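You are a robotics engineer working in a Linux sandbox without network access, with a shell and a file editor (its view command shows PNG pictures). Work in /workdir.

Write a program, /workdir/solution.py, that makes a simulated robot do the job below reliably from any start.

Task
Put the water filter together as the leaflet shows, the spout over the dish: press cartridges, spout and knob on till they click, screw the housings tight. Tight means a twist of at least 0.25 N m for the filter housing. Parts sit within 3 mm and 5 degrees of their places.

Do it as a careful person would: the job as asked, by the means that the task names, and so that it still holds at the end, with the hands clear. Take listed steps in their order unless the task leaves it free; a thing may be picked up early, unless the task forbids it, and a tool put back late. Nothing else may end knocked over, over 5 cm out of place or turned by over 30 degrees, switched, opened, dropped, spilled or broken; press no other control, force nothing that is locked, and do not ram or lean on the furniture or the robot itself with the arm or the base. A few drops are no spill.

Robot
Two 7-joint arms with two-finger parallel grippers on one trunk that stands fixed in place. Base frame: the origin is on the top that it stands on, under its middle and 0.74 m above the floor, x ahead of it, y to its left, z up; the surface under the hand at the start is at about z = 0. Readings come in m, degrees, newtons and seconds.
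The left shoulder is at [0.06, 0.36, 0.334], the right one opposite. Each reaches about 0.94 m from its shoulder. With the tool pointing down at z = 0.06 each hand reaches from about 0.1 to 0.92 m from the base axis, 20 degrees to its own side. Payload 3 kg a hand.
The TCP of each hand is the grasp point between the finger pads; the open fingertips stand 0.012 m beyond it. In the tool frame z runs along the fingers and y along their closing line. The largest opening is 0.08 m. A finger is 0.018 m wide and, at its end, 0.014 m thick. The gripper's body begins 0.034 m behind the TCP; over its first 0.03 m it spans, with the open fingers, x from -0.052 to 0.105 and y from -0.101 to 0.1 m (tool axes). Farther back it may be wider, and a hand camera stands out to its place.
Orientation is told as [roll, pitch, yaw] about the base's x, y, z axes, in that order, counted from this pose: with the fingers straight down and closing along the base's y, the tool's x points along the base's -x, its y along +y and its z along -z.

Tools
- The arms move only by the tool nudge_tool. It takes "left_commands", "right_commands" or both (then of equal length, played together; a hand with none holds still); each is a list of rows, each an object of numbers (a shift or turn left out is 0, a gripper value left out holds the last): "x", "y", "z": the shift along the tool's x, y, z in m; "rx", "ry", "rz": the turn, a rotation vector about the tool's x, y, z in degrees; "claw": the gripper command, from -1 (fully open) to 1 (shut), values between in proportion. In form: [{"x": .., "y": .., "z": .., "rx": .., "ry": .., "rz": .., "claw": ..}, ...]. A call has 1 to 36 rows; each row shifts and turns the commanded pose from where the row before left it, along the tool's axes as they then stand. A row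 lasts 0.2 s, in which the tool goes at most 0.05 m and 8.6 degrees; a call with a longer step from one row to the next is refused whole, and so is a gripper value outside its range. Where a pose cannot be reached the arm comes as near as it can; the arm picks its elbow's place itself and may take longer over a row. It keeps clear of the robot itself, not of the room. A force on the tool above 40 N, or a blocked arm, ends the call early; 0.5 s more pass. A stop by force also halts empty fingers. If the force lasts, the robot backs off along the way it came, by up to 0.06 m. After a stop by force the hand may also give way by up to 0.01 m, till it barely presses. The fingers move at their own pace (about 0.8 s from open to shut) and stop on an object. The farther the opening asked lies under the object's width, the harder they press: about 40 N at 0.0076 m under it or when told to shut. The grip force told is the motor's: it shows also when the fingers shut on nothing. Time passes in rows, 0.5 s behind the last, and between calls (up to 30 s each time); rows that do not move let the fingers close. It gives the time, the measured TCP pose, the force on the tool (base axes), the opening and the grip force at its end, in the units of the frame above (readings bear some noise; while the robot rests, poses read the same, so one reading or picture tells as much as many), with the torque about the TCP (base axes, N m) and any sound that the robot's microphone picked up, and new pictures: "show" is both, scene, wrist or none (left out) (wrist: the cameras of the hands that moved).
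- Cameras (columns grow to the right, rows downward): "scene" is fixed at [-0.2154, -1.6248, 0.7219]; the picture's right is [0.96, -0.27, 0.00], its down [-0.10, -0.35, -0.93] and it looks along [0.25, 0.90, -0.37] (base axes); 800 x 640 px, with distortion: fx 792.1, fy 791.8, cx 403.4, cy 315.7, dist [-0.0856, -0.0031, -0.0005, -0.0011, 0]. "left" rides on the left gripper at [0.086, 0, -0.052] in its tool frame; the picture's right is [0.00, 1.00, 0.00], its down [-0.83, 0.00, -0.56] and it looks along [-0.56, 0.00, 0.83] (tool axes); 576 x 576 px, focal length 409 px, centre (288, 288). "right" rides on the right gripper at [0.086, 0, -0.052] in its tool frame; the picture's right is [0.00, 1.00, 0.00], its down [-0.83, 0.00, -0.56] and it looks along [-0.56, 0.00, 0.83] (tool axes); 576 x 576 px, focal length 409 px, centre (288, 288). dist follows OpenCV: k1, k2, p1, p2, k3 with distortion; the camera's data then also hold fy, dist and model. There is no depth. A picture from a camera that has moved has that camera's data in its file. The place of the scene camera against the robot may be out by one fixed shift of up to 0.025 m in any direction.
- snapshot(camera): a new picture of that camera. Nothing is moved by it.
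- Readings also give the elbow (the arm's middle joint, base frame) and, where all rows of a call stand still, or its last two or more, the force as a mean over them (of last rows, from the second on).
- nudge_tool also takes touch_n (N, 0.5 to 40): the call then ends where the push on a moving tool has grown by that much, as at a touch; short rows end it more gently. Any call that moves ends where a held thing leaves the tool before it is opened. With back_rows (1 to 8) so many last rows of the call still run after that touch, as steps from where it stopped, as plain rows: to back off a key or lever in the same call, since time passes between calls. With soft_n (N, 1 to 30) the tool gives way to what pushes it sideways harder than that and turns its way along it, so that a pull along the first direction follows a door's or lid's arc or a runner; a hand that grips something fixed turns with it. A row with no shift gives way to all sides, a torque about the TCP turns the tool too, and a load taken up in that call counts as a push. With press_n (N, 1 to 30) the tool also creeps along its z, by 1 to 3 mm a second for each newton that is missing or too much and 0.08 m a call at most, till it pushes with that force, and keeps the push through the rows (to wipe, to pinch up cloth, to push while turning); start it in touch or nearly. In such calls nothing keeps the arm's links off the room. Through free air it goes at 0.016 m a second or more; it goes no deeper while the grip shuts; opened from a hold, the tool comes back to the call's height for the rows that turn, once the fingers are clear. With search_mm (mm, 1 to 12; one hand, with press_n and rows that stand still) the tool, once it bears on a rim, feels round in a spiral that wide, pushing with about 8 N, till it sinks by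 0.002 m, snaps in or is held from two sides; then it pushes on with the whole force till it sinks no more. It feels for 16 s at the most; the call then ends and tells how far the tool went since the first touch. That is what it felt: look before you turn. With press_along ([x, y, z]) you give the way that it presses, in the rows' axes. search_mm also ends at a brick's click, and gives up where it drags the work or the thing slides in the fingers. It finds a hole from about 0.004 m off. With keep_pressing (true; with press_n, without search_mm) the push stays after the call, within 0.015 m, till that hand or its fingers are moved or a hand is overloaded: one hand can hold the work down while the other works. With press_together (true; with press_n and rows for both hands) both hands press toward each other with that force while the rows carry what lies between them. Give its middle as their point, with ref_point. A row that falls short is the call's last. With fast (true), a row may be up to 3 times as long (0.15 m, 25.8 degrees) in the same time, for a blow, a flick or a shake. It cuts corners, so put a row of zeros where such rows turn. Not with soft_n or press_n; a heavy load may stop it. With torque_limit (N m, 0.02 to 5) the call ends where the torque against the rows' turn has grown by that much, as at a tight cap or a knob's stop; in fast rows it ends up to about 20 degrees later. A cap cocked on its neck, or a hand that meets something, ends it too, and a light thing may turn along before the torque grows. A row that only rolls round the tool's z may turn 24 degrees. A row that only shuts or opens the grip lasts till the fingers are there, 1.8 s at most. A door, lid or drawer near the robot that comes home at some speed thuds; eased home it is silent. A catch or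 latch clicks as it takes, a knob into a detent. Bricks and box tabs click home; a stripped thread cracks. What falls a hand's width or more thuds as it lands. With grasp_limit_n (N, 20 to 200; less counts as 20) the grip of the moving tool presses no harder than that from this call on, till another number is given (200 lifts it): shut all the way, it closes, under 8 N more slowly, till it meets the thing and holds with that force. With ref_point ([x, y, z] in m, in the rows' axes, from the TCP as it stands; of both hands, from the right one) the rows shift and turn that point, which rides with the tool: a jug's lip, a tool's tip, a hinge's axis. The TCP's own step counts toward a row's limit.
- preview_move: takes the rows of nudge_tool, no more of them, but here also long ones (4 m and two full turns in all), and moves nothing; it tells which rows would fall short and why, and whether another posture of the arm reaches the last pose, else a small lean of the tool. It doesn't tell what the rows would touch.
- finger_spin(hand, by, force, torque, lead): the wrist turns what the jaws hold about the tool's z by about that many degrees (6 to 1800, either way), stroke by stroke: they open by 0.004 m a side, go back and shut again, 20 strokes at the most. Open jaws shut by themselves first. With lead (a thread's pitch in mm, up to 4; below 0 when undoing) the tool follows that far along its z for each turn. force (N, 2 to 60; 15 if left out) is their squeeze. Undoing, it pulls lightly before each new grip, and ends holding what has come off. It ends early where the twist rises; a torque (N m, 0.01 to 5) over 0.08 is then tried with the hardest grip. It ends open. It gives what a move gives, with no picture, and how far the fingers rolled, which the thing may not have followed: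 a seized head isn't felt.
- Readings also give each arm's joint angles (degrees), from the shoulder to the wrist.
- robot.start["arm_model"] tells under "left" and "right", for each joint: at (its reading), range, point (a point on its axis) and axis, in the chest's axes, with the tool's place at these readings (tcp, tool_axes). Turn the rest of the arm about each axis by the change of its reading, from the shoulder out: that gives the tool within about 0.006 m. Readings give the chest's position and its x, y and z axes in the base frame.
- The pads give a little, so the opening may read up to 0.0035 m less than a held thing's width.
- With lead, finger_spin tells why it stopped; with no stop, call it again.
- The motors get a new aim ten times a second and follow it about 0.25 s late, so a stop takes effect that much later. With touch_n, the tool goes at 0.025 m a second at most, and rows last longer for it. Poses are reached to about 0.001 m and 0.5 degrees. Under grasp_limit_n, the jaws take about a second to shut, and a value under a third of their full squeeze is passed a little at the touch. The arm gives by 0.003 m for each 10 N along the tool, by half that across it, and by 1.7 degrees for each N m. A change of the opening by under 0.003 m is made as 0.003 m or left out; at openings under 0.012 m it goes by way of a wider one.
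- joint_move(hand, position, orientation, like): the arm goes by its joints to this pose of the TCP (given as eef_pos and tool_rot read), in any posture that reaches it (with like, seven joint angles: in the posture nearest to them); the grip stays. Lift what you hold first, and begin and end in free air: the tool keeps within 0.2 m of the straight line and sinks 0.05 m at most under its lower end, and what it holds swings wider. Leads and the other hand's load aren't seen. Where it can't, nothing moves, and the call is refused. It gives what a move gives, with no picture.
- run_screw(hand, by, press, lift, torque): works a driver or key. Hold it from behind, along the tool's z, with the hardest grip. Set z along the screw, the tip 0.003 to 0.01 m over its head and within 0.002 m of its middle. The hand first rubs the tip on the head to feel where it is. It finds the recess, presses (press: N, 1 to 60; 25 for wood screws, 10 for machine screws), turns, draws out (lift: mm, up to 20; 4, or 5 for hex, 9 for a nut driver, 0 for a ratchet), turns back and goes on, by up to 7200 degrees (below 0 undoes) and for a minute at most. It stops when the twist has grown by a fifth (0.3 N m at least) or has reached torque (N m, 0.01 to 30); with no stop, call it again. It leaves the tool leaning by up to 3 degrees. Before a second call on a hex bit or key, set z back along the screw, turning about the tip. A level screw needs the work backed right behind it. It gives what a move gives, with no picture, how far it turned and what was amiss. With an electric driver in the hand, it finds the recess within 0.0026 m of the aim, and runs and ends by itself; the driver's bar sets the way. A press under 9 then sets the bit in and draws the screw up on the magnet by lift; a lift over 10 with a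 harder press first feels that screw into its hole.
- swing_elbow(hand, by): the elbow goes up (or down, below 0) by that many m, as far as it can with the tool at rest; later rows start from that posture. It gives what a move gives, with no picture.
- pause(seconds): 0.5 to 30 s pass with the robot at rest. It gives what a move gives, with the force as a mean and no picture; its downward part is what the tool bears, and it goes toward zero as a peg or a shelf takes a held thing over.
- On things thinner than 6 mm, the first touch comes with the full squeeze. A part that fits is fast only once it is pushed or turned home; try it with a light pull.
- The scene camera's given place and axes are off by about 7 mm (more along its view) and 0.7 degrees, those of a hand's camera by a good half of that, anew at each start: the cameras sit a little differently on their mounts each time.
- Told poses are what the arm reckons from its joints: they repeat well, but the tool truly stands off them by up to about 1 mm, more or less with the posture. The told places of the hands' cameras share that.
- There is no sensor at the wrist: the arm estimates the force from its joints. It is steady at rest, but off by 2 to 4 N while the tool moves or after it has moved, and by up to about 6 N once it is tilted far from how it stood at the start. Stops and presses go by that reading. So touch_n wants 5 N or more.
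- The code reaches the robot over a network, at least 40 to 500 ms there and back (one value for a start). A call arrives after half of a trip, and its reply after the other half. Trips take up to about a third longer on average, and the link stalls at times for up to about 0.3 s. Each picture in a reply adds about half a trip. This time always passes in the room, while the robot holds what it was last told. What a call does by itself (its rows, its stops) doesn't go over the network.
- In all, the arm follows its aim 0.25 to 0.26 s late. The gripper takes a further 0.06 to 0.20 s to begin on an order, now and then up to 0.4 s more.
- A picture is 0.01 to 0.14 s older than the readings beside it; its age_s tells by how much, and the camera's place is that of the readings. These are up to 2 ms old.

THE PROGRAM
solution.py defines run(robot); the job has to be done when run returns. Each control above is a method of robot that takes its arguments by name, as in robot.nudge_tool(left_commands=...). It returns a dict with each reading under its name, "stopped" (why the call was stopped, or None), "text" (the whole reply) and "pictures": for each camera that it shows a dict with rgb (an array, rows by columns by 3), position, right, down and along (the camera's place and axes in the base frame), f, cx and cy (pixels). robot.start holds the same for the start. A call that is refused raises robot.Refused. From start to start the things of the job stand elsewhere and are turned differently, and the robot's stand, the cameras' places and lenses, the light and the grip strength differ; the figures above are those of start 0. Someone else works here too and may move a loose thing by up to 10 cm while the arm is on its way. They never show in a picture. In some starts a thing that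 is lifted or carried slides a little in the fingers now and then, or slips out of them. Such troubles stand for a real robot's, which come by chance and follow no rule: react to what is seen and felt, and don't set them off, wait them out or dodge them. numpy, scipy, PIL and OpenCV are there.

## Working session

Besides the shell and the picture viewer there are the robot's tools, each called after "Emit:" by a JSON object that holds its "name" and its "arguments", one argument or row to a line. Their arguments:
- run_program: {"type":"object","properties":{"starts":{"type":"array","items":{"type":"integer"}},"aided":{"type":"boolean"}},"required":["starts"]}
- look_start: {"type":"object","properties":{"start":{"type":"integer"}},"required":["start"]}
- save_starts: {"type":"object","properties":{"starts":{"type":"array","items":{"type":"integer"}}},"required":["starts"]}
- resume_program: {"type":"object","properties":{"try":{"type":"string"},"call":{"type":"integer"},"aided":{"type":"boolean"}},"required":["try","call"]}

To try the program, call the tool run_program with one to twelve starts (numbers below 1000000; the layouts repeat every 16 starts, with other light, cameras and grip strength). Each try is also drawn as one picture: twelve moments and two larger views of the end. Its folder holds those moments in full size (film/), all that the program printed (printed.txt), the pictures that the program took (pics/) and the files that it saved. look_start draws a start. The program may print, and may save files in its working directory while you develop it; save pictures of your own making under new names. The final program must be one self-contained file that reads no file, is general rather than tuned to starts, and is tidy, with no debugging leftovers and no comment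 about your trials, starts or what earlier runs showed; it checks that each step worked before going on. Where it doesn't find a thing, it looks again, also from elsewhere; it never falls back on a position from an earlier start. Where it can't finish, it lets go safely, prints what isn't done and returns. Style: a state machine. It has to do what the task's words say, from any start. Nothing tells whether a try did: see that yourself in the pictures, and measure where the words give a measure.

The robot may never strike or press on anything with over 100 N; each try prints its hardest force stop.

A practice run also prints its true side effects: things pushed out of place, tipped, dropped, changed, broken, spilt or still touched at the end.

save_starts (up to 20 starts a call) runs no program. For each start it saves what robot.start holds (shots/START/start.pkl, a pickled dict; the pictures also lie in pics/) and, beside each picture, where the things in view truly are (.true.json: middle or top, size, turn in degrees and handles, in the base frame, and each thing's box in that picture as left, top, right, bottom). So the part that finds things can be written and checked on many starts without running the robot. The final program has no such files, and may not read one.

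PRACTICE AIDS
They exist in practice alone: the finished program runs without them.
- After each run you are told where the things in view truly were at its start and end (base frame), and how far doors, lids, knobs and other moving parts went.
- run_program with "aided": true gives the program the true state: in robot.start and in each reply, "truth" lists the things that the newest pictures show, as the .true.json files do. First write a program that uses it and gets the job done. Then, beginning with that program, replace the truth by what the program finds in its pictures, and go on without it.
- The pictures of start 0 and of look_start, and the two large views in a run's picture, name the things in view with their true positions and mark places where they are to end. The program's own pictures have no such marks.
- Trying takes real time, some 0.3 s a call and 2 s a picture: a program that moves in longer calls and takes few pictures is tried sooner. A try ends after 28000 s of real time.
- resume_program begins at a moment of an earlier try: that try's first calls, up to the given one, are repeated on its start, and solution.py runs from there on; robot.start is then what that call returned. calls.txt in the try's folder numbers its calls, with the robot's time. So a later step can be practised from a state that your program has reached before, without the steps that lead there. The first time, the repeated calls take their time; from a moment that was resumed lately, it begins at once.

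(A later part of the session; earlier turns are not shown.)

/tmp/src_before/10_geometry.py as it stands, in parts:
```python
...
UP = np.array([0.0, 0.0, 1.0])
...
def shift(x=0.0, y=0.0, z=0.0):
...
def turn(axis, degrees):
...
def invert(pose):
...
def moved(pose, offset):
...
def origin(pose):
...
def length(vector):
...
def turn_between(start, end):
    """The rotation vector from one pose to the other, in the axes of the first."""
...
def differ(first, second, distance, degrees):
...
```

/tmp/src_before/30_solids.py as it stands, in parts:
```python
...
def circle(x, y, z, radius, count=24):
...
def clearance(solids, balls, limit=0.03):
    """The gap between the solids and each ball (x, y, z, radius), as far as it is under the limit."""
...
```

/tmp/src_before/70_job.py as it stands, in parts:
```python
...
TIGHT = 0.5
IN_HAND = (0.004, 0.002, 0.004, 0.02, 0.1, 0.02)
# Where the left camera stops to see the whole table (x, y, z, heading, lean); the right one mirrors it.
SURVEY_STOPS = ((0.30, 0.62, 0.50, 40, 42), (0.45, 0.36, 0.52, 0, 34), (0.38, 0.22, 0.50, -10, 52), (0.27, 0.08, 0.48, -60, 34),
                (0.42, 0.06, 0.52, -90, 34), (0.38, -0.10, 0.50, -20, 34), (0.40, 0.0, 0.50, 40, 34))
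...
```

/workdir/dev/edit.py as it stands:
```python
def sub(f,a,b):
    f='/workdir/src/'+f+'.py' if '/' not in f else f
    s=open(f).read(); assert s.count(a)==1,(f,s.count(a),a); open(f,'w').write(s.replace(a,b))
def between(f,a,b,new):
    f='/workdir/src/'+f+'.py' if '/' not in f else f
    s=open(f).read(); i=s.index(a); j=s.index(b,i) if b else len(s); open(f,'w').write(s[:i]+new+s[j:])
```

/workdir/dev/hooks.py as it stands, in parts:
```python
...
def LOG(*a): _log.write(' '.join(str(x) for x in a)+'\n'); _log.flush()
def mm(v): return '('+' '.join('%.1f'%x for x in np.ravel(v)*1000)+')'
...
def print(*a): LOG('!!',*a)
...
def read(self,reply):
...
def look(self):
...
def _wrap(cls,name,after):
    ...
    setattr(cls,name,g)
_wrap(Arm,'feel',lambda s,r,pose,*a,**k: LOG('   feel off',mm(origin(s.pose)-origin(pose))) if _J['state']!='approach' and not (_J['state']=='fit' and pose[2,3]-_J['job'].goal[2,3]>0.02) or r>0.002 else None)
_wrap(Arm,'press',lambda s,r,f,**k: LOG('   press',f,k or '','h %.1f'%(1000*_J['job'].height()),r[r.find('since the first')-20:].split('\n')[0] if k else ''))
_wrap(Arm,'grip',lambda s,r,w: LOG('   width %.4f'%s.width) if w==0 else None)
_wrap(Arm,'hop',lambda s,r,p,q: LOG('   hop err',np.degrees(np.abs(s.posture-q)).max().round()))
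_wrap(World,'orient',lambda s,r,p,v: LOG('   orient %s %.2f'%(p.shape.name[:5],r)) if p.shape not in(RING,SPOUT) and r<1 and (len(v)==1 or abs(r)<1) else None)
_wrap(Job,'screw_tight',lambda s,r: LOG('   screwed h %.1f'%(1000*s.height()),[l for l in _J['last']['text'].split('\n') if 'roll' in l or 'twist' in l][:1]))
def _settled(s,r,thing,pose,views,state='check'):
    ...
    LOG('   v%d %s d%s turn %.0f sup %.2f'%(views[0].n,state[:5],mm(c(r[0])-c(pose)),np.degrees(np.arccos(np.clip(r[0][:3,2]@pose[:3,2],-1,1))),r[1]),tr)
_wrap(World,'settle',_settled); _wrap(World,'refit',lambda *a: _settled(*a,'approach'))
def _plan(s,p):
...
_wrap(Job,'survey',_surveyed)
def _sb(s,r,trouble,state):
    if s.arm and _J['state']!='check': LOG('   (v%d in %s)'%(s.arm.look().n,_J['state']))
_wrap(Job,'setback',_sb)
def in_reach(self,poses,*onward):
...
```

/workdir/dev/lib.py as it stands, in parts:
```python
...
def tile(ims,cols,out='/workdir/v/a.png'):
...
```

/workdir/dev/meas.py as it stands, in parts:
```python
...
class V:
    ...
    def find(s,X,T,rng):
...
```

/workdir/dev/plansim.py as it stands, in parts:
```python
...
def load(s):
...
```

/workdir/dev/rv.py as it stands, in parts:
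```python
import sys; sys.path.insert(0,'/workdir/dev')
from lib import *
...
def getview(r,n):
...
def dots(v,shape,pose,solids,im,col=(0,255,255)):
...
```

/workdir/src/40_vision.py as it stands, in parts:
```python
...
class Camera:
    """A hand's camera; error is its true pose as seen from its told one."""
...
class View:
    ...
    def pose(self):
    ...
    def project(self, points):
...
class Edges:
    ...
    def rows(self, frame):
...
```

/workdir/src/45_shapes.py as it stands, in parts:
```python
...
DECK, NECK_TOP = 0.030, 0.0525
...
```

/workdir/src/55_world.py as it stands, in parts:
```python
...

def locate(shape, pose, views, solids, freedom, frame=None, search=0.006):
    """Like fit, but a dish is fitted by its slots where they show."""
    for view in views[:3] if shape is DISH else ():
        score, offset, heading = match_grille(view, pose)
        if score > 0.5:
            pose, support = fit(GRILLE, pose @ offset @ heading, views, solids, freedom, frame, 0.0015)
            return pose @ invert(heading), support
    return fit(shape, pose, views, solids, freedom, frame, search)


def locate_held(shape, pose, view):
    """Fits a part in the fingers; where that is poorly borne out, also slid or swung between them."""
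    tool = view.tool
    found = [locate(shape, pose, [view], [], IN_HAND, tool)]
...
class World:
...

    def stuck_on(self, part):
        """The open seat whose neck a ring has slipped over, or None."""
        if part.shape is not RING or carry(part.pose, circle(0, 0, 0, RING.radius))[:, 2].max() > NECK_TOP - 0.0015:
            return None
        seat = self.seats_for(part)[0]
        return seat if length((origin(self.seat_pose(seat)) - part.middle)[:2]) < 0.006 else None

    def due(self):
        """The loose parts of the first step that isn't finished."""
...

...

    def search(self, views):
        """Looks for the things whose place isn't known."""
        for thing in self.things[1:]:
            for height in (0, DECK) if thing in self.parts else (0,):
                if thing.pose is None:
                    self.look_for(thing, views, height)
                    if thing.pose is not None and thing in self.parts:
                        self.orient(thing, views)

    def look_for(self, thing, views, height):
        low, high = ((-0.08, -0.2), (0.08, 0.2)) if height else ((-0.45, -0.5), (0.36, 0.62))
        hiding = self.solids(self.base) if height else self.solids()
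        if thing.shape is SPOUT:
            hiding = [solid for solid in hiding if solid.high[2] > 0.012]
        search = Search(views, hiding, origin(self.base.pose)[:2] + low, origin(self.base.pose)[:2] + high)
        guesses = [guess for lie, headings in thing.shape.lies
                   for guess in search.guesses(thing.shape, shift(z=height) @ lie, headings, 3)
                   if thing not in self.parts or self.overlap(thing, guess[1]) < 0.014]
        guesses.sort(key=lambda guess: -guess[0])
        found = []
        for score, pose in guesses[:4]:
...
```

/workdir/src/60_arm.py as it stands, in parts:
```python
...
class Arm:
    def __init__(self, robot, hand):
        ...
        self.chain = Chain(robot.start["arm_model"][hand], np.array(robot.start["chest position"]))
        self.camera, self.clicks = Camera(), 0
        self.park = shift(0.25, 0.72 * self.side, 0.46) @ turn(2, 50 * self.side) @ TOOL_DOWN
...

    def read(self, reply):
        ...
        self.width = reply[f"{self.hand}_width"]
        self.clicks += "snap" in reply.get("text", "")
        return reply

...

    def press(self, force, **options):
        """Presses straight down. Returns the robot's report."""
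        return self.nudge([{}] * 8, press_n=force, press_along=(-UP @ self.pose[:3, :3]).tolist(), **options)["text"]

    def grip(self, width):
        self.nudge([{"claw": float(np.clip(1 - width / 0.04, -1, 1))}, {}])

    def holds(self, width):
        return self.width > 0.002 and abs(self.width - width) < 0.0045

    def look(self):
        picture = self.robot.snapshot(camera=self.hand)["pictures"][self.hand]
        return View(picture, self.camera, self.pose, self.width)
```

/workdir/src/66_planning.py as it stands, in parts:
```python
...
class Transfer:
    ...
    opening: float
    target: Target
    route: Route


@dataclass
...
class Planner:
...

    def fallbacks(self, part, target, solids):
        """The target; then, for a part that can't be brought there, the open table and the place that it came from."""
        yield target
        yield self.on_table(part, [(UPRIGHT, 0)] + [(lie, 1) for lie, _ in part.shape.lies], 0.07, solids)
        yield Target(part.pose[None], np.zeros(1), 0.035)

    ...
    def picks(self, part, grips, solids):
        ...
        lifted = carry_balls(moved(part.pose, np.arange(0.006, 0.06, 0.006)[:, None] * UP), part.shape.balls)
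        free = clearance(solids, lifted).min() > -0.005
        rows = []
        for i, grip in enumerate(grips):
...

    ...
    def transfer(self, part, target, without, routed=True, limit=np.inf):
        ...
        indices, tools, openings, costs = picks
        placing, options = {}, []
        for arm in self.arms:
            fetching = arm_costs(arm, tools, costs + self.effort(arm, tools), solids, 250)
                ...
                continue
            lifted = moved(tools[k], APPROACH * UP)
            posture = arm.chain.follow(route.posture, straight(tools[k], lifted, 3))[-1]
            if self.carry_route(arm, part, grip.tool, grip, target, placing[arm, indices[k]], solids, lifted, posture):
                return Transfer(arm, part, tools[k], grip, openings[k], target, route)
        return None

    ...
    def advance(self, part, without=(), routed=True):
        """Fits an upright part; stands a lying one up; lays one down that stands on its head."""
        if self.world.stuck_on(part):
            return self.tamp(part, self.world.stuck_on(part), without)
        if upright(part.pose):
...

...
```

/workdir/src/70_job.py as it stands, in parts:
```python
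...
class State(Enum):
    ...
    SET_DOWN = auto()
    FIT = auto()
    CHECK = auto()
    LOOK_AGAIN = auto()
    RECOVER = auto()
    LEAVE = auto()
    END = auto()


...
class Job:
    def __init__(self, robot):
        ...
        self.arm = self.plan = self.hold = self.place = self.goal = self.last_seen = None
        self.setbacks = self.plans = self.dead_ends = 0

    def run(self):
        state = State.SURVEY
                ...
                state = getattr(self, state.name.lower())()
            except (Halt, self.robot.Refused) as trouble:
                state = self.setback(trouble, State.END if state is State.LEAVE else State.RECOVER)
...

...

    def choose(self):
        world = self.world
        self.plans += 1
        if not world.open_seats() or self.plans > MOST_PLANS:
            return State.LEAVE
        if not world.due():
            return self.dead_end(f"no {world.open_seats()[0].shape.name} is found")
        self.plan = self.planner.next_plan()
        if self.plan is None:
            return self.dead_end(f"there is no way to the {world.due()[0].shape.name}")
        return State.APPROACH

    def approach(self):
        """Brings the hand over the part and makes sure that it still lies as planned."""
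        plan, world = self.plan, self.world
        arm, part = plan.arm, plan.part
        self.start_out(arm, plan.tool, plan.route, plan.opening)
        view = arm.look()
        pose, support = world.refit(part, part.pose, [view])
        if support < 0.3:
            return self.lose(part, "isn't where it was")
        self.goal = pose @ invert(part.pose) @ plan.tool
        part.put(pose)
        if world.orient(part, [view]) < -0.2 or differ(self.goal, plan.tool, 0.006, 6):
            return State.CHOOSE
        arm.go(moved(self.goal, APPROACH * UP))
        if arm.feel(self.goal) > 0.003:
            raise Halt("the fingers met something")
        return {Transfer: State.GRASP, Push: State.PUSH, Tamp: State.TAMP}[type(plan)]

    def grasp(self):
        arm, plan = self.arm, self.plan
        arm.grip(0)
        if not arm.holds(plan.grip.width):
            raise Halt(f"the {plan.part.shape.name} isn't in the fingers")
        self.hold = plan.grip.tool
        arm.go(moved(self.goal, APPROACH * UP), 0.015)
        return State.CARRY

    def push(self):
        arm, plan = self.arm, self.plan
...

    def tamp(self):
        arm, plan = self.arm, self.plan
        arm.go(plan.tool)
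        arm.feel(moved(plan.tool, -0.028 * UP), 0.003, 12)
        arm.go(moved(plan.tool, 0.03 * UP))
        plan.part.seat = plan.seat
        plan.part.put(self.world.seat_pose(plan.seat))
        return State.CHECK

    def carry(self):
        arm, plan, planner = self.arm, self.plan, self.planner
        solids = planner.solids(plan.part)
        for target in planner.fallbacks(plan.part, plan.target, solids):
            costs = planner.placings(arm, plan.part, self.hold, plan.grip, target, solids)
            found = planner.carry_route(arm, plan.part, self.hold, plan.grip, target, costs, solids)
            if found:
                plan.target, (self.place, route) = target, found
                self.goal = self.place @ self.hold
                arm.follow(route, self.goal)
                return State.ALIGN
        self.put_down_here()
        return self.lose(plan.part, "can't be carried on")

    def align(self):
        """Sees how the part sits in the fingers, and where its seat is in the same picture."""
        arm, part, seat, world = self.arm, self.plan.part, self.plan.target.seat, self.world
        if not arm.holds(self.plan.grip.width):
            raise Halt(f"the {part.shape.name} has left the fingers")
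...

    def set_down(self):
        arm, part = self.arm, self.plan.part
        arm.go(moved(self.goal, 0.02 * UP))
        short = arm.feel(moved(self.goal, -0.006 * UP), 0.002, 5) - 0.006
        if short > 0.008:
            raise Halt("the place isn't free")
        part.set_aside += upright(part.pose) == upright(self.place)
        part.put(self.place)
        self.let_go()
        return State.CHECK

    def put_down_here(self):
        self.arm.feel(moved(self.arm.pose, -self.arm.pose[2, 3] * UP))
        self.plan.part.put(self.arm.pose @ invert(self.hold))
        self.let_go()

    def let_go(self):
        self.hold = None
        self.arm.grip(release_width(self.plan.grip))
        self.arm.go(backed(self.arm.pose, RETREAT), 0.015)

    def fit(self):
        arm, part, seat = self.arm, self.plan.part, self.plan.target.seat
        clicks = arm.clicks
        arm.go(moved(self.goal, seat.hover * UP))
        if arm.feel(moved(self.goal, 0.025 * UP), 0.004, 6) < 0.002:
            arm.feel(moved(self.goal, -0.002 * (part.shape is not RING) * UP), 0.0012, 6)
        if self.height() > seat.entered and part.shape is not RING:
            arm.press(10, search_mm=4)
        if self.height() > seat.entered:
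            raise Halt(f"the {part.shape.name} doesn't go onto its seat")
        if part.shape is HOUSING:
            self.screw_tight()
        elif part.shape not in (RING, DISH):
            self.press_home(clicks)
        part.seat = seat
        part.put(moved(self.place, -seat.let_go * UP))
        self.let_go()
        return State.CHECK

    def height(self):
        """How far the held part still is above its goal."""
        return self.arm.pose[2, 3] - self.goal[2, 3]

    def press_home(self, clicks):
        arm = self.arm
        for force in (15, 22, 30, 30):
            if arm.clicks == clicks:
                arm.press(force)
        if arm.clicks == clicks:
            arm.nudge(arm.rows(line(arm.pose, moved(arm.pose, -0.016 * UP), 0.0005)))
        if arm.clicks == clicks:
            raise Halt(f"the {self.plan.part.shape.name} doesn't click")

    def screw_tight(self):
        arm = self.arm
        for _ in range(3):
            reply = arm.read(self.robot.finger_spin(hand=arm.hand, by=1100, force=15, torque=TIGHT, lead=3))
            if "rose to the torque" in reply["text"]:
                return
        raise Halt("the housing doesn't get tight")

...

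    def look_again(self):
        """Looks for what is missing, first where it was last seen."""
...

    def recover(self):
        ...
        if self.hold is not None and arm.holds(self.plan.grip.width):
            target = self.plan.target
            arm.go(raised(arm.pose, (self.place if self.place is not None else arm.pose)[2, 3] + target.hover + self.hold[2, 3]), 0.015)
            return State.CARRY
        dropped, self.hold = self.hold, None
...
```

```bash
cd /workdir && cat > dev/heldv.py <<'E'
import sys; sys.path.insert(0,'/workdir/dev')
from rv import *
ims=[]
for a in sys.argv[1:]:
    r,n=a.split(':'); v,W,part=getview(r,int(n)); sh=part.shape; im=v.rgb[...,::-1].copy()
    p0,s0=locate(sh,part.pose,[v],[],IN_HAND,v.tool); p1,s1=locate_held(sh,part.pose,v)
    dots(v,sh,p0,[],im); dots(v,sh,p1,[],im,(0,0,255)); cv2.putText(im,'%s %.2f %.2f'%(a,s0,s1),(5,20),0,0.7,(0,0,255),2); ims.append(im)
tile(ims,3)
E
python3 dev/heldv.py 023_start1:81 023_start4:73 025_start6:52 025_start8:43 025_start10:82 025_start8:74
```

```text
(no output)
```

View /workdir/v/a.png

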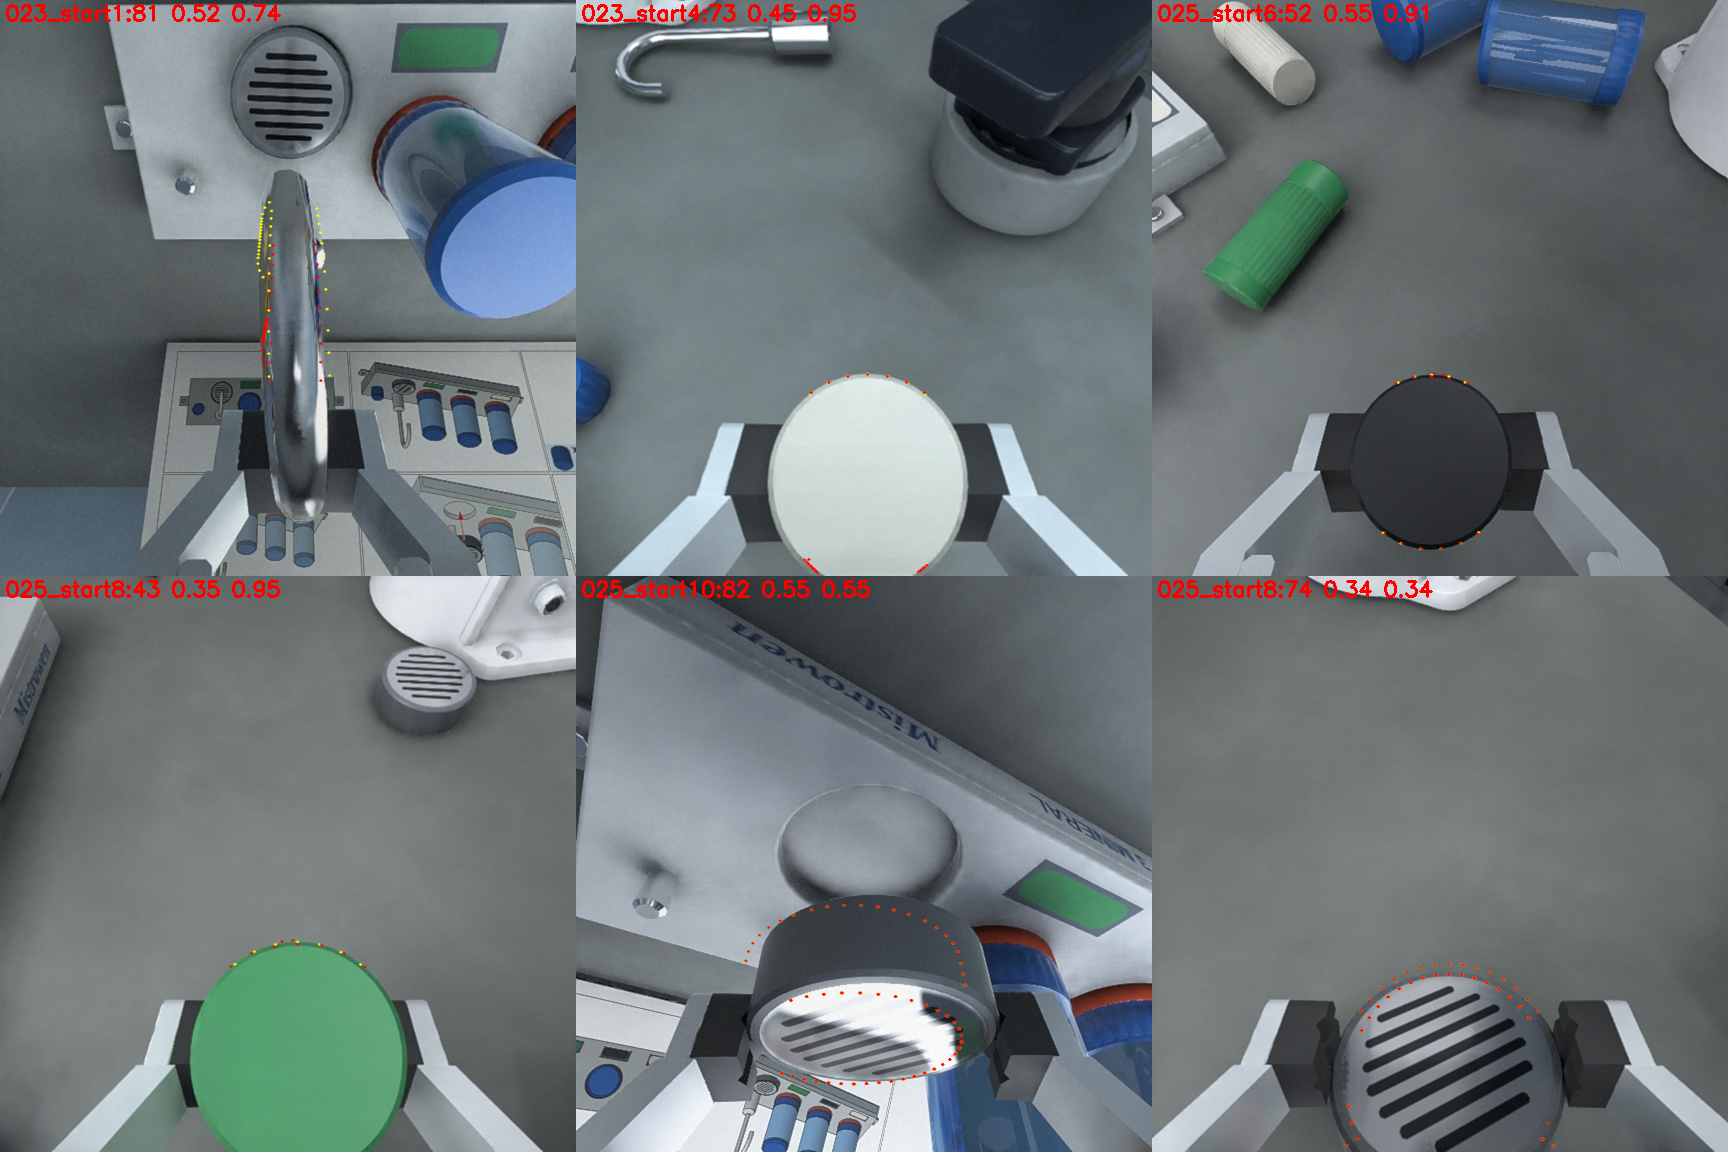

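```bash
cd /workdir && cat > /tmp/t2.py <<'E'
import sys; sys.path.insert(0,'/workdir/dev')
from rv import *
ims=[]
for r,n in(('025_start0',101),('025_start0',103),('025_start0',93)):
    v,W,part=getview(r,n); sh=part.shape; o=[]
    for d in np.arange(0,0.045,0.004):
        p,s=fit(sh,moved(part.pose,-d*UP),[v],[],IN_HAND,v.tool); e=find_edges(v,sh,p,[],4.0)
        o.append('%.0f:%.2f/%d'%((part.pose[2,3]-p[2,3])*1000,s,len(e.points)))
        if abs(d-(0.032 if n>100 else 0))<1e-4:
            im=v.rgb[...,::-1].copy(); px=v.project(e.points)
            for q,f,of in zip(px,e.found,e.offsets): cv2.circle(im,tuple(np.round(q).astype(int)),2,(0,255,255) if f>0.5 and abs(of)<1.8 else (0,0,255) if f>0.5 else (255,0,0),-1)
            ims.append(im)
    print(n,' '.join(o))
tile(ims,3)
E
python3 /tmp/t2.py
```

```text
101 1:0.45/32 5:0.49/34 10:0.49/43 12:0.45/45 16:0.49/47 19:0.45/50 24:0.37/61 28:0.36/62 33:0.42/67 33:0.42/67 43:0.28/74 45:0.29/76
103 0:0.60/31 6:0.61/39 7:0.59/40 13:0.56/46 16:0.55/48 19:0.54/49 24:0.42/59 28:0.41/62 33:0.54/66 33:0.54/66 43:0.29/74 46:0.29/77
93 -1:0.88/30 -0:0.89/32 2:0.87/32 16:0.41/48 19:0.52/50 21:0.50/59 21:0.56/59 23:0.48/59 22:0.50/59 37:0.41/69 41:0.42/71 44:0.43/73
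```

View /workdir/v/a.png

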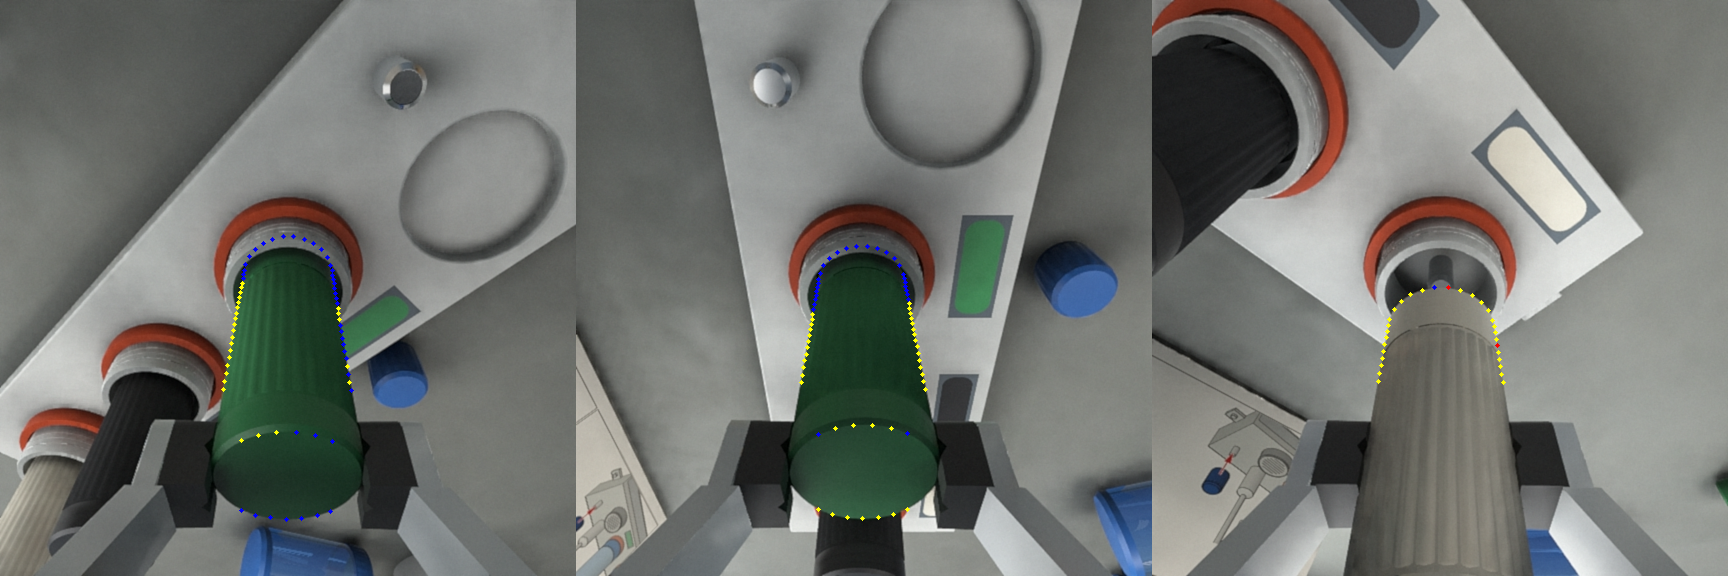

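```bash
cd /workdir && python3 - <<'E'
import sys; sys.path.insert(0,'dev')
from edit import *
between('55_world','def locate_held','class World','')
E
cat > /tmp/t3.py <<'E'
import sys; sys.path.insert(0,'/workdir/dev')
from rv import *
for d in sorted(glob.glob('/workdir/runs/02[0-9]*')):
  r=d.split('/')[-1]
  for f in sorted(glob.glob(d+'/view*.pkl')):
    D=pickle.load(open(f,'rb'))
    if D['state']!='align' or not D['truth'] or D['hold'] is None or D['part']!=13: continue
    n=int(f[-7:-4]); v,W,part=getview(r,n); sh=part.shape; c=lambda P: carry(P,sh.middle[None])[0]
    t=min((np.array(t['centre']) for t in D['truth']),key=lambda t: length(t-part.middle))
    p0,s0=locate(sh,part.pose,[v],[],IN_HAND,v.tool); p1,s1=fit(sh,part.pose,[v],[],IN_HAND,v.tool,0.004)
    print(r,n,sh.name,'prior %.1f grille %.1f (%.2f) plain %.1f (%.2f)'%(length(part.middle-t)*1000,length(c(p0)-t)*1000,s0,length(c(p1)-t)*1000,s1))
E
python3 /tmp/t3.py; sed -n 1,30p src/62_routes.py; cat src/00_head.py
```

```text
022_start1 95 dish prior 1.1 grille 0.5 (0.73) plain 0.3 (0.63)
022_start4 87 dish prior 0.6 grille 1.1 (0.94) plain 0.8 (0.66)
023_start1 74 dish prior 1.2 grille 1.0 (0.86) plain 1.1 (0.89)
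023_start2 83 dish prior 0.5 grille 1.2 (0.94) plain 1.2 (0.86)
023_start2 86 dish prior 3.5 grille 1.3 (0.88) plain 2.1 (0.74)
023_start4 96 dish prior 1.2 grille 1.5 (0.80) plain 1.5 (0.82)
023_start9 78 dish prior 1.8 grille 0.6 (0.87) plain 4.0 (0.63)
023_start9 80 dish prior 3.8 grille 0.7 (0.87) plain 0.7 (0.60)
023_start9 83 dish prior 0.8 grille 1.3 (0.85) plain 1.5 (0.61)
025_start10 82 dish prior 0.9 grille 6.5 (0.55) plain 1.0 (0.91)
025_start4 75 dish prior 0.5 grille 1.2 (0.93) plain 1.2 (0.92)
025_start5 87 dish prior 1.4 grille 1.0 (0.87) plain 2.4 (0.66)
025_start6 93 dish prior 0.8 grille 0.9 (0.86) plain 1.4 (0.48)
025_start8 74 dish prior 4.2 grille 5.7 (0.34) plain 4.0 (0.20)
025_start8 77 dish prior 0.4 grille 0.7 (0.87) plain 3.0 (0.65)
# ---------------------------------------------------------------------------
# Routes: up, round the shoulder and down again, as low as is safe.
# ---------------------------------------------------------------------------
LEVELS = (0.0, 0.16, 0.24, 0.33, 0.43)
APPROACH, RETREAT = 0.06, 0.05


@dataclass
class Route:
    """Legs are rows of poses. A posture between two legs is taken by a move of the joints."""
    legs: list
    posture: np.ndarray
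    cost: float
    hop: np.ndarray = None


def backed(tool, distance):
    return tool @ shift(z=-distance)


def raised(pose, level):
    return moved(pose, np.maximum(0.0, level - pose[..., 2, 3:]) * UP)


def in_the_open(pose, level):
    """The pose raised to the level, and drawn away from a shoulder that it is near and from the trunk."""
    wrist = (origin(pose) - 0.1 * pose[..., :3, 2]) * [1, 1, 0]
    away = wrist - [0.06, 0, 0] - np.copysign([0, 0.36, 0], wrist)
    aside = np.maximum(0.0, 0.3 - length(away))[..., None] * unit(unit(away) + [0.5, 0, 0])
    forward = np.maximum(0.0, 0.18 - length(wrist + aside))[..., None] * [1, 0, 0]
"""Puts a three-stage water filter together with two arms."""
import itertools
import math
from dataclasses import dataclass, replace
from enum import Enum, auto
from functools import cached_property

import cv2
import numpy as np
from scipy.ndimage import map_coordinates
from scipy.spatial import ConvexHull
from scipy.spatial.transform import Rotation
```

```bash
cd /workdir && cat dev/x_ringoff.py dev/build.sh; python3 - <<'E'
import sys; sys.path.insert(0,'dev')
from edit import *
# world
sub('55_world','''IN_HAND = (0.004, 0.002, 0.004, 0.02, 0.1, 0.02)
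''','''IN_HAND = (0.004, 0.002, 0.004, 0.02, 0.1, 0.02)
ON_A_SEAT = (0.003, 0.003, 0.006, 0.03, 0.03, 0.1)
''')
between('55_world','def locate(','class World','''def locate(shape, pose, views, solids, freedom, frame=None, search=0.006):
    """Like fit, but a dish is also fitted by its slots where they show."""
    found = [fit(shape, pose, views, solids, freedom, frame, search)]
    for view in views[:3] if shape is DISH else ():
        score, offset, heading = match_grille(view, pose)
        if score > 0.5:
            slotted, support = fit(GRILLE, pose @ offset @ heading, views, solids, freedom, frame, 0.0015)
            found.append((slotted @ invert(heading), support))
            break
    return max(found, key=lambda entry: entry[1] - 0.25 * (entry is found[0]))


''')
between('55_world','    def stuck_on(','    def due(','''    def stuck_on(self, part):
        """The open seat that the part rests on without being fitted, or None. A ring must have slipped over its neck."""
        if part.shape is RING and carry(part.pose, circle(0, 0, 0, RING.radius))[:, 2].max() > NECK_TOP - 0.0015:
            return None
        seat = self.seats_for(part)[0]
        return seat if part.pose[2, 2] > 0.8 and length((origin(self.seat_pose(seat)) - origin(part.pose))[:2]) < 0.006 else None

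''')
between('55_world','    def search(','    def look_for(','''    def search(self, views):
        """Looks for the things whose place isn't known: on their seats, on the table and on the base."""
        for thing in self.things[1:]:
            if thing.pose is None and thing in self.parts and thing.shape not in (RING, DISH):
                self.look_on_seats(thing, views)
            for height in (0, DECK) if thing in self.parts else (0,):
                if thing.pose is None:
                    self.look_for(thing, views, height)
                    if thing.pose is not None and thing in self.parts:
                        self.orient(thing, views)

    def look_on_seats(self, part, views):
        starts = [self.seat_pose(seat) @ shift(z=0.6 * seat.entered) @ turn(2, heading)
                  for seat in self.open_seats() if seat.shape is part.shape
                  for heading in (range(0, 360, 15) if part.shape is SPOUT else [0])]
        pose, support = max((self.fit(part, start, views, ON_A_SEAT) for start in starts), key=lambda found: found[1])
        if support > 0.55:
            part.put(pose)

''')
# arm
sub('60_arm','self.camera, self.clicks = Camera(), 0','self.camera, self.clicked = Camera(), False')
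sub('60_arm','''        self.clicks += "snap" in reply.get("text", "")
''','''        heard = reply.get("text", "").partition("heard:")[2].partition("\\n")[0]
        if "snap" in heard or "pop" in heard:
            self.clicked = heard.rfind("snap") > heard.rfind("pop")
''')
between('60_arm','    def press(','    def grip(','''    def press(self, force, **options):
        """Presses straight down, then takes most of the strain off the arm again."""
        self.nudge([{}] * 8, press_n=force, press_along=(-UP @ self.pose[:3, :3]).tolist(), **options)
        if not options:
            self.nudge(self.rows(moved(self.pose, 0.0002 * force * UP)[None]))

    def twist(self, degrees, torque):
        """Turns a housing along its thread. Returns whether it stopped at that torque."""
        reply = self.robot.finger_spin(hand=self.hand, by=degrees, force=15, torque=torque, lead=math.copysign(3, degrees))
        return "rose to the torque" in self.read(reply)["text"]

''')
# planning
sub('66_planning','''    target: Target
    route: Route
''','''    target: Target
    route: Route
    lift: float
''')
sub('66_planning','''        free = clearance(solids, lifted).min() > -0.005
''','''        free = clearance(solids, lifted).min() > -0.005 or self.world.stuck_on(part) is not None
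''')
sub('66_planning','''        placing, options = {}, []
''','''        placing, options, under = {}, [], self.world.stuck_on(part)
        lift = max(APPROACH, under.hover if under else 0)
''')
sub('66_planning','lifted = moved(tools[k], APPROACH * UP)','lifted = moved(tools[k], lift * UP)')
sub('66_planning','openings[k], target, route)','openings[k], target, route, lift)')
sub('66_planning','''        if self.world.stuck_on(part):
''','''        if part.shape is RING and self.world.stuck_on(part):
''')
sub('66_planning','''    def fallbacks(self, part, target, solids):
        """The target; then, for a part that can't be brought there, the open table and the place that it came from."""
        yield target
''','''    def fallbacks(self, part, solids):
        """For a part that can't be brought to its target: the open table, then the place that it came from."""
''')
# job
sub('70_job','''    FIT = auto()
    CHECK = auto()
''','''    FIT = auto()
    PRESS = auto()
    SCREW = auto()
    RELEASE = auto()
    CHECK = auto()
    REVIEW = auto()
''')
sub('70_job','''        self.setbacks = self.plans = self.dead_ends = 0
''','''        self.setbacks = self.plans = self.dead_ends = 0
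        self.replans = self.failed_tries = 0
''')
sub('70_job','except (Halt, self.robot.Refused) as trouble:','except (Halt, self.robot.Refused, ValueError, IndexError) as trouble:')
between('70_job','    def choose(','    def push(','''    def choose(self):
        world = self.world
        self.plans += 1
        if self.plans > MOST_PLANS:
            return State.LEAVE
        if not world.open_seats():
            return State.REVIEW
        if not world.due():
            return self.dead_end(f"no {world.open_seats()[0].shape.name} is found")
        self.plan = self.planner.next_plan()
        if self.plan is None:
            return self.dead_end(f"there is no way to the {world.due()[0].shape.name}")
        return State.TAMP if isinstance(self.plan, Tamp) else State.APPROACH

    def approach(self):
        """Brings the hand over the part and makes sure that it still lies as planned."""
        plan, world = self.plan, self.world
        arm, part = plan.arm, plan.part
        self.start_out(arm, plan.tool, plan.route, plan.opening)
        view = arm.look()
        pose, support = world.refit(part, part.pose, [view])
        if support < 0.3:
            return self.lose(part, "isn't where it was")
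        self.goal = pose @ invert(part.pose) @ plan.tool
        part.put(pose)
        self.replans += 1
        if world.orient(part, [view]) < -0.2 or differ(self.goal, plan.tool, 0.006 * self.replans, 6 * self.replans):
            return State.CHOOSE
        self.replans = 0
        arm.go(moved(self.goal, APPROACH * UP))
        if arm.feel(self.goal) > 0.003:
            raise Halt("the fingers met something")
        return State.PUSH if isinstance(plan, Push) else State.GRASP

    def grasp(self):
        arm, plan = self.arm, self.plan
        arm.grip(0)
        if not arm.holds(plan.grip.width):
            raise Halt(f"the {plan.part.shape.name} isn't in the fingers")
        self.hold, self.place, self.failed_tries, arm.clicked = plan.grip.tool, plan.part.pose, 0, False
        arm.go(moved(self.goal, plan.lift * UP), 0.015)
        return State.CARRY

''')
between('70_job','    def tamp(','    def align(','''    def tamp(self):
        arm, plan = self.plan.arm, self.plan
        self.start_out(arm, plan.tool, plan.route, plan.opening)
        arm.go(plan.tool)
        arm.feel(moved(plan.tool, -0.028 * UP), 0.003, 12)
        arm.go(moved(plan.tool, 0.03 * UP))
        plan.part.seat = plan.seat
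        plan.part.put(self.world.seat_pose(plan.seat))
        return State.CHECK

    def carry(self):
        """Brings the part over its target; where that keeps going wrong, over the table, to be taken anew."""
        arm, plan, planner = self.arm, self.plan, self.planner
        solids = planner.solids(plan.part)
        wanted = [] if plan.target.seat and self.failed_tries > 2 else [plan.target]
        for target in itertools.chain(wanted, planner.fallbacks(plan.part, solids)):
            costs = planner.placings(arm, plan.part, self.hold, plan.grip, target, solids)
            found = planner.carry_route(arm, plan.part, self.hold, plan.grip, target, costs, solids)
            if found:
                plan.target, (self.place, route) = target, found
                self.goal = self.place @ self.hold
                arm.follow(route, self.goal)
                return State.ALIGN
        self.put_down_here()
        return self.lose(plan.part, "can't be carried on")

''')
between('70_job','    def set_down(','    def put_down_here(','''    def set_down(self):
        """An early touch is tried again elsewhere; if it comes there too, the part sits lower in the fingers than it seems."""
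        arm, part = self.arm, self.plan.part
        arm.go(moved(self.goal, self.plan.target.hover * UP))
        if self.lower(0.02, -0.006) > 0.008 and not self.failed_tries:
            raise Halt("the place isn't free")
        part.set_aside += upright(part.pose) == upright(self.place)
        part.put(self.place)
        self.let_go()
        return State.CHECK

    def lower(self, near, last):
        """Lowers the held part to so far above its goal, slowly once it is near, or till it touches. Returns its height."""
        if self.arm.feel(moved(self.goal, near * UP), 0.004, 6) < 0.002:
            self.arm.feel(moved(self.goal, last * UP), 0.0015, 6)
        return self.height()

    def height(self):
        """How far the held part still is above its goal."""
        return self.arm.pose[2, 3] - self.goal[2, 3]

''')
between('70_job','    def fit(','    def look_again(','''    def fit(self):
        """Lowers the part onto its seat, feeling for the way in where it stays on a rim."""
        arm, shape, seat = self.arm, self.plan.part.shape, self.plan.target.seat
        arm.go(moved(self.goal, seat.hover * UP))
        if self.lower(0.025, 0 if shape is RING else -0.002) > seat.entered and shape is not RING:
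            arm.press(10, search_mm=4)
        if shape not in (RING, HOUSING, DISH):
            return State.PRESS
        if self.height() > seat.entered:
            raise Halt(f"the {shape.name} doesn't go onto its seat")
        return State.SCREW if shape is HOUSING else State.RELEASE

    def press(self):
        """Presses harder and harder till the part clicks; with more than a steady push only where it is past the rims."""
        arm = self.arm
        for force in (15, 22, 30, 30):
            if not arm.clicked:
                arm.press(force)
        for step in (0.0008, 0.0016, 0.003):
            if not arm.clicked and self.height() < self.plan.target.seat.entered:
                arm.feel(moved(arm.pose, -0.024 * UP), step, 40)
        if not arm.clicked:
            raise Halt(f"the {self.plan.part.shape.name} doesn't click")
        return State.RELEASE

    def screw(self):
        """Screws the housing down till it is tight. One that gets tight too soon, or not at all, is taken off again."""
        arm, start = self.arm, self.height()
        tight = arm.twist(1100, TIGHT) or arm.twist(700, TIGHT)
        if tight and start - self.height() > 0.005:
            return State.RELEASE
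        arm.twist(-1400, 2 * TIGHT)
        raise Halt("the housing doesn't screw down")

    def release(self):
        part, seat = self.plan.part, self.plan.target.seat
        part.seat = seat
        part.put(moved(self.place, -seat.let_go * UP))
        self.let_go()
        return State.CHECK

    def check(self):
        """Looks whether the part stays where it was let go."""
        part, world = self.plan.part, self.world
        if part.seat and part.shape not in (RING, DISH):
            world.fit(part, part.pose, [self.arm.look()], ON_A_SEAT)
            return State.CHOOSE
        pose, support = world.settle(part, part.pose, [self.arm.look()])
        if support < 0.3:
            return self.lose(part, "isn't where it was put")
        if part.seat and length(origin(pose) - origin(part.pose)) < 0.003 and pose[2, 2] > 0.996:
            return State.CHOOSE
        part.put(pose)
        if part.seat:
            part.seat = None
            return self.setback(f"the {part.shape.name} isn't on its seat", State.CHOOSE)
        return State.CHOOSE

    def review(self):
        """Looks over the finished filter."""
        world = self.world
        views = self.look_at(carry(world.base.pose, np.array([[0, -0.06, 0.06]]))[0], 0.3, 3, (0, 17))
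        for part in world.parts:
            world.fit(part, part.pose, views, ON_A_SEAT)
        return State.LEAVE

''')
sub('70_job','''            target = self.plan.target
            arm.go(raised(arm.pose, (self.place if self.place is not None else arm.pose)[2, 3] + target.hover + self.hold[2, 3]), 0.015)
''','''            if arm.clicked and self.plan.target.seat:
                return State.RELEASE
            self.failed_tries += 1
            arm.go(raised(arm.pose, (self.place @ self.hold)[2, 3] + self.plan.target.hover), 0.015)
''')
# hooks
H='/workdir/dev/hooks.py'
sub(H,"""r[r.find('since the first')-20:].split('\\n')[0] if k else ''""","""_J['last']['text'].partition('since the first')[2].split('\\n')[0] if k else ''""")
sub(H,"_wrap(Job,'screw_tight',lambda s,r: LOG('   screwed h %.1f'%(1000*s.height())","_wrap(Arm,'twist',lambda s,r,*a: LOG('   screwed',a,r,'h %.1f'%(1000*_J['job'].height())")
sub(H,"""_wrap(World,'settle',_settled)""","""def _seatfit(s,r,thing,pose,views,freedom=None,**k):
    if freedom is ON_A_SEAT and (_J['state'] in('check','review') or r[1]>0.35 and thing.shape is not SPOUT or r[1]>0.45):
        LOG('   v%d seatfit %s %s d%s turn %.1f s %.2f'%(views[0].n if views else 0,_J['state'],thing.shape.name[:5],mm(origin(r[0])-origin(pose)),np.degrees(length(turn_between(pose,r[0]))),r[1]))
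_wrap(World,'fit',_seatfit)
_wrap(World,'settle',_settled)""")
sub(H,"""def _sb(s,r,trouble,state):
""","""def _sb(s,r,trouble,state):
    if isinstance(trouble,(ValueError,IndexError)): LOG(traceback.format_exc())
""")
sub(H,"not (_J['state']=='fit' and pose[2,3]-_J['job'].goal[2,3]>0.02)","not (_J['state'] in('fit','set_down') and pose[2,3]-_J['job'].goal[2,3]>0.015)")
E
cat > dev/x_drop.py <<'E'
# lets each kind of part slip once, right over its seat
_dropped=set(); _al=Job.align
def _align(self):
    st=_al(self); sh=self.plan.part.shape; key='cart' if sh in CARTRIDGES else sh.name
    if st is State.FIT and key not in _dropped:
        _dropped.add(key); self.arm.go(moved(self.goal,self.plan.target.seat.hover*(0.9 if sh is HOUSING else 0.6)*UP))
        LOG('!! INJECT drop',key); self.arm.grip(self.plan.grip.width+0.005); self.arm.grip(0); raise Halt('left the tool')
    return st
Job.align=_align
E
dev/build.sh dev/x_drop.py; python3 -c "import solution"; sed -n '/    def recover/,$p' src/70_job.py | head -30
```

```text
_fit0=Job.fit; _done=set()
def _fit1(self):
    p=self.plan.part
    if p.shape is RING and p not in _done:
        _done.add(p); a=2.1*len(_done); self.goal=moved(self.goal,0.002*np.array([math.cos(a),math.sin(a),0])); self.plan.target.seat.entered=0.01; LOG('   INJECTED')
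    return _fit0(self)
Job.fit=_fit1
#!/bin/bash
# build.sh [final | extra dev files...]
cd /workdir; python3 - "$@" <<'P'
import glob,sys
parts=[open(f).read().rstrip('\n')+'\n' for f in sorted(glob.glob('src/*.py'))]
if 'final' not in sys.argv: parts+=[open(f).read() for f in ['dev/hooks.py']+sys.argv[1:]]
open('solution.py','w').write('\n\n'.join(parts))
P
python3 -m py_compile solution.py
    def recover(self):
        """Draws the hand back after a move that went wrong."""
        arm = self.arm
        if self.goal is not None:
            self.planner.note_failure(arm, self.goal)
        self.goal = None
        if self.hold is not None and arm.holds(self.plan.grip.width):
            if arm.clicked and self.plan.target.seat:
                return State.RELEASE
            self.failed_tries += 1
            arm.go(raised(arm.pose, (self.place @ self.hold)[2, 3] + self.plan.target.hover), 0.015)
            return State.CARRY
        dropped, self.hold = self.hold, None
        if self.plan and arm is self.plan.arm:
            arm.grip(self.plan.opening)
        arm.go(raised(arm.pose, min(arm.pose[2, 3] + APPROACH, 0.25)), 0.015)
        if self.plan is None or self.plan.part.pose is None:
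            return State.SURVEY
        if dropped is not None:
            self.plan.part.put(arm.pose @ invert(dropped))
        if self.plan.part.seat or length(origin(arm.pose) - self.plan.part.middle) > 0.15:
            return State.CHOOSE
        self.last_seen = self.plan.part.middle * [1, 1, 0]
        self.plan.part.put(None)
        return State.LOOK_AGAIN

    def leave(self):
        """Puts down what is still held and takes both hands away."""
        if self.hold is not None:
            self.put_down_here()
```

Emit:
{"name": "run_program", "arguments": {
  "starts": [1,7],
  "aided": true
}}

```text
start 1: the program ran to its end; ended at 1053 s after 537 calls; force stops 2, the hardest at 40 N; side effects: none; picture: runs/026_start1/film.png
truly, at the start (base frame, m): seal ring middle [0.292, 0.124, 0.004], turned 83.0 degrees; seal ring middle [0.157, 0.012, 0.004], turned -34.0 degrees; drip dish middle [0.188, -0.243, 0.01], turned -17.0 degrees; sediment cartridge middle [0.362, 0.441, 0.017], turned -44.0 degrees; filter housing middle [0.54, 0.433, 0.028], turned 37.0 degrees; carbon cartridge middle [0.532, 0.186, 0.017], turned 49.0 degrees; filter housing middle [0.231, 0.337, 0.028], turned -122.0 degrees; mineral cartridge middle [0.513, 0.118, 0.017], turned -173.0 degrees; filter housing middle [0.407, 0.317, 0.028], turned 147.0 degrees; spout middle [0.441, -0.259, 0.016], turned 103.0 degrees; tap knob middle [0.274, 0.018, 0.013], turned 118.0 degrees; leaflet middle [0.669, 0.04, 0.133], turned -90.0 degrees
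truly, at the end (base frame, m): seal ring middle [0.417, 0.085, 0.034], turned 91.0 degrees; seal ring middle [0.418, 0.171, 0.034], turned 0.0 degrees; seal ring middle [0.417, 0.0, 0.034], turned -34.0 degrees; drip dish middle [0.188, -0.243, 0.01], turned -17.0 degrees; filter housing middle [0.417, 0.002, 0.164], turned 124.0 degrees; filter housing middle [0.418, 0.085, 0.087], turned 73.0 degrees; mineral cartridge middle [0.418, 0.0, 0.073], turned -53.0 degrees; filter housing middle [0.418, 0.17, 0.087], turned -152.0 degrees; spout middle [0.441, -0.259, 0.016], turned 103.0 degrees; tap knob middle [0.274, 0.018, 0.013], turned 118.0 degrees
setbacks 21 open 4

start 7: the program ran to its end; ended at 1732 s after 821 calls; force stops 3, the hardest at 44 N; side effects: none; picture: runs/026_start7/film.png
truly, at the start (base frame, m): seal ring middle [0.508, -0.093, 0.004], turned 140.0 degrees; seal ring middle [0.257, -0.168, 0.004], turned -98.0 degrees; seal ring middle [0.189, -0.264, 0.004], turned 82.0 degrees; drip dish middle [0.27, -0.415, 0.01], turned -18.0 degrees; sediment cartridge middle [0.34, 0.233, 0.017], turned -30.0 degrees; filter housing middle [0.309, 0.042, 0.028], turned -111.0 degrees; carbon cartridge middle [0.408, 0.355, 0.017], turned -97.0 degrees; filter housing middle [0.279, 0.385, 0.028], turned -48.0 degrees; mineral cartridge middle [0.194, 0.213, 0.017], turned -155.0 degrees; filter housing middle [0.466, 0.187, 0.028], turned 145.0 degrees; spout middle [0.464, -0.286, 0.014], turned 108.0 degrees; tap knob middle [0.33, -0.118, 0.013], turned -88.0 degrees; leaflet middle [0.677, 0.007, 0.133], turned -90.0 degrees; spout rest middle [0.4, -0.35, 0.014], turned -90.0 degrees
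truly, at the end (base frame, m): seal ring middle [0.418, -0.1, 0.034], turned 130.0 degrees; seal ring middle [0.418, -0.016, 0.034], turned -98.0 degrees; seal ring middle [0.417, 0.07, 0.034], turned 83.0 degrees; drip dish middle [0.389, -0.172, 0.032], turned -64.0 degrees; filter housing middle [0.418, -0.015, 0.087], turned 169.0 degrees; filter housing middle [0.418, -0.1, 0.087], turned 126.0 degrees; filter housing middle [0.418, 0.07, 0.087], turned 154.0 degrees; spout middle [0.421, -0.172, 0.105], turned -89.0 degrees; tap knob middle [0.43, -0.228, 0.043], turned 16.0 degrees; tea basket middle [0.3, 0.85, 0.031], turned -90.0 degrees
setbacks 12 open 0
```

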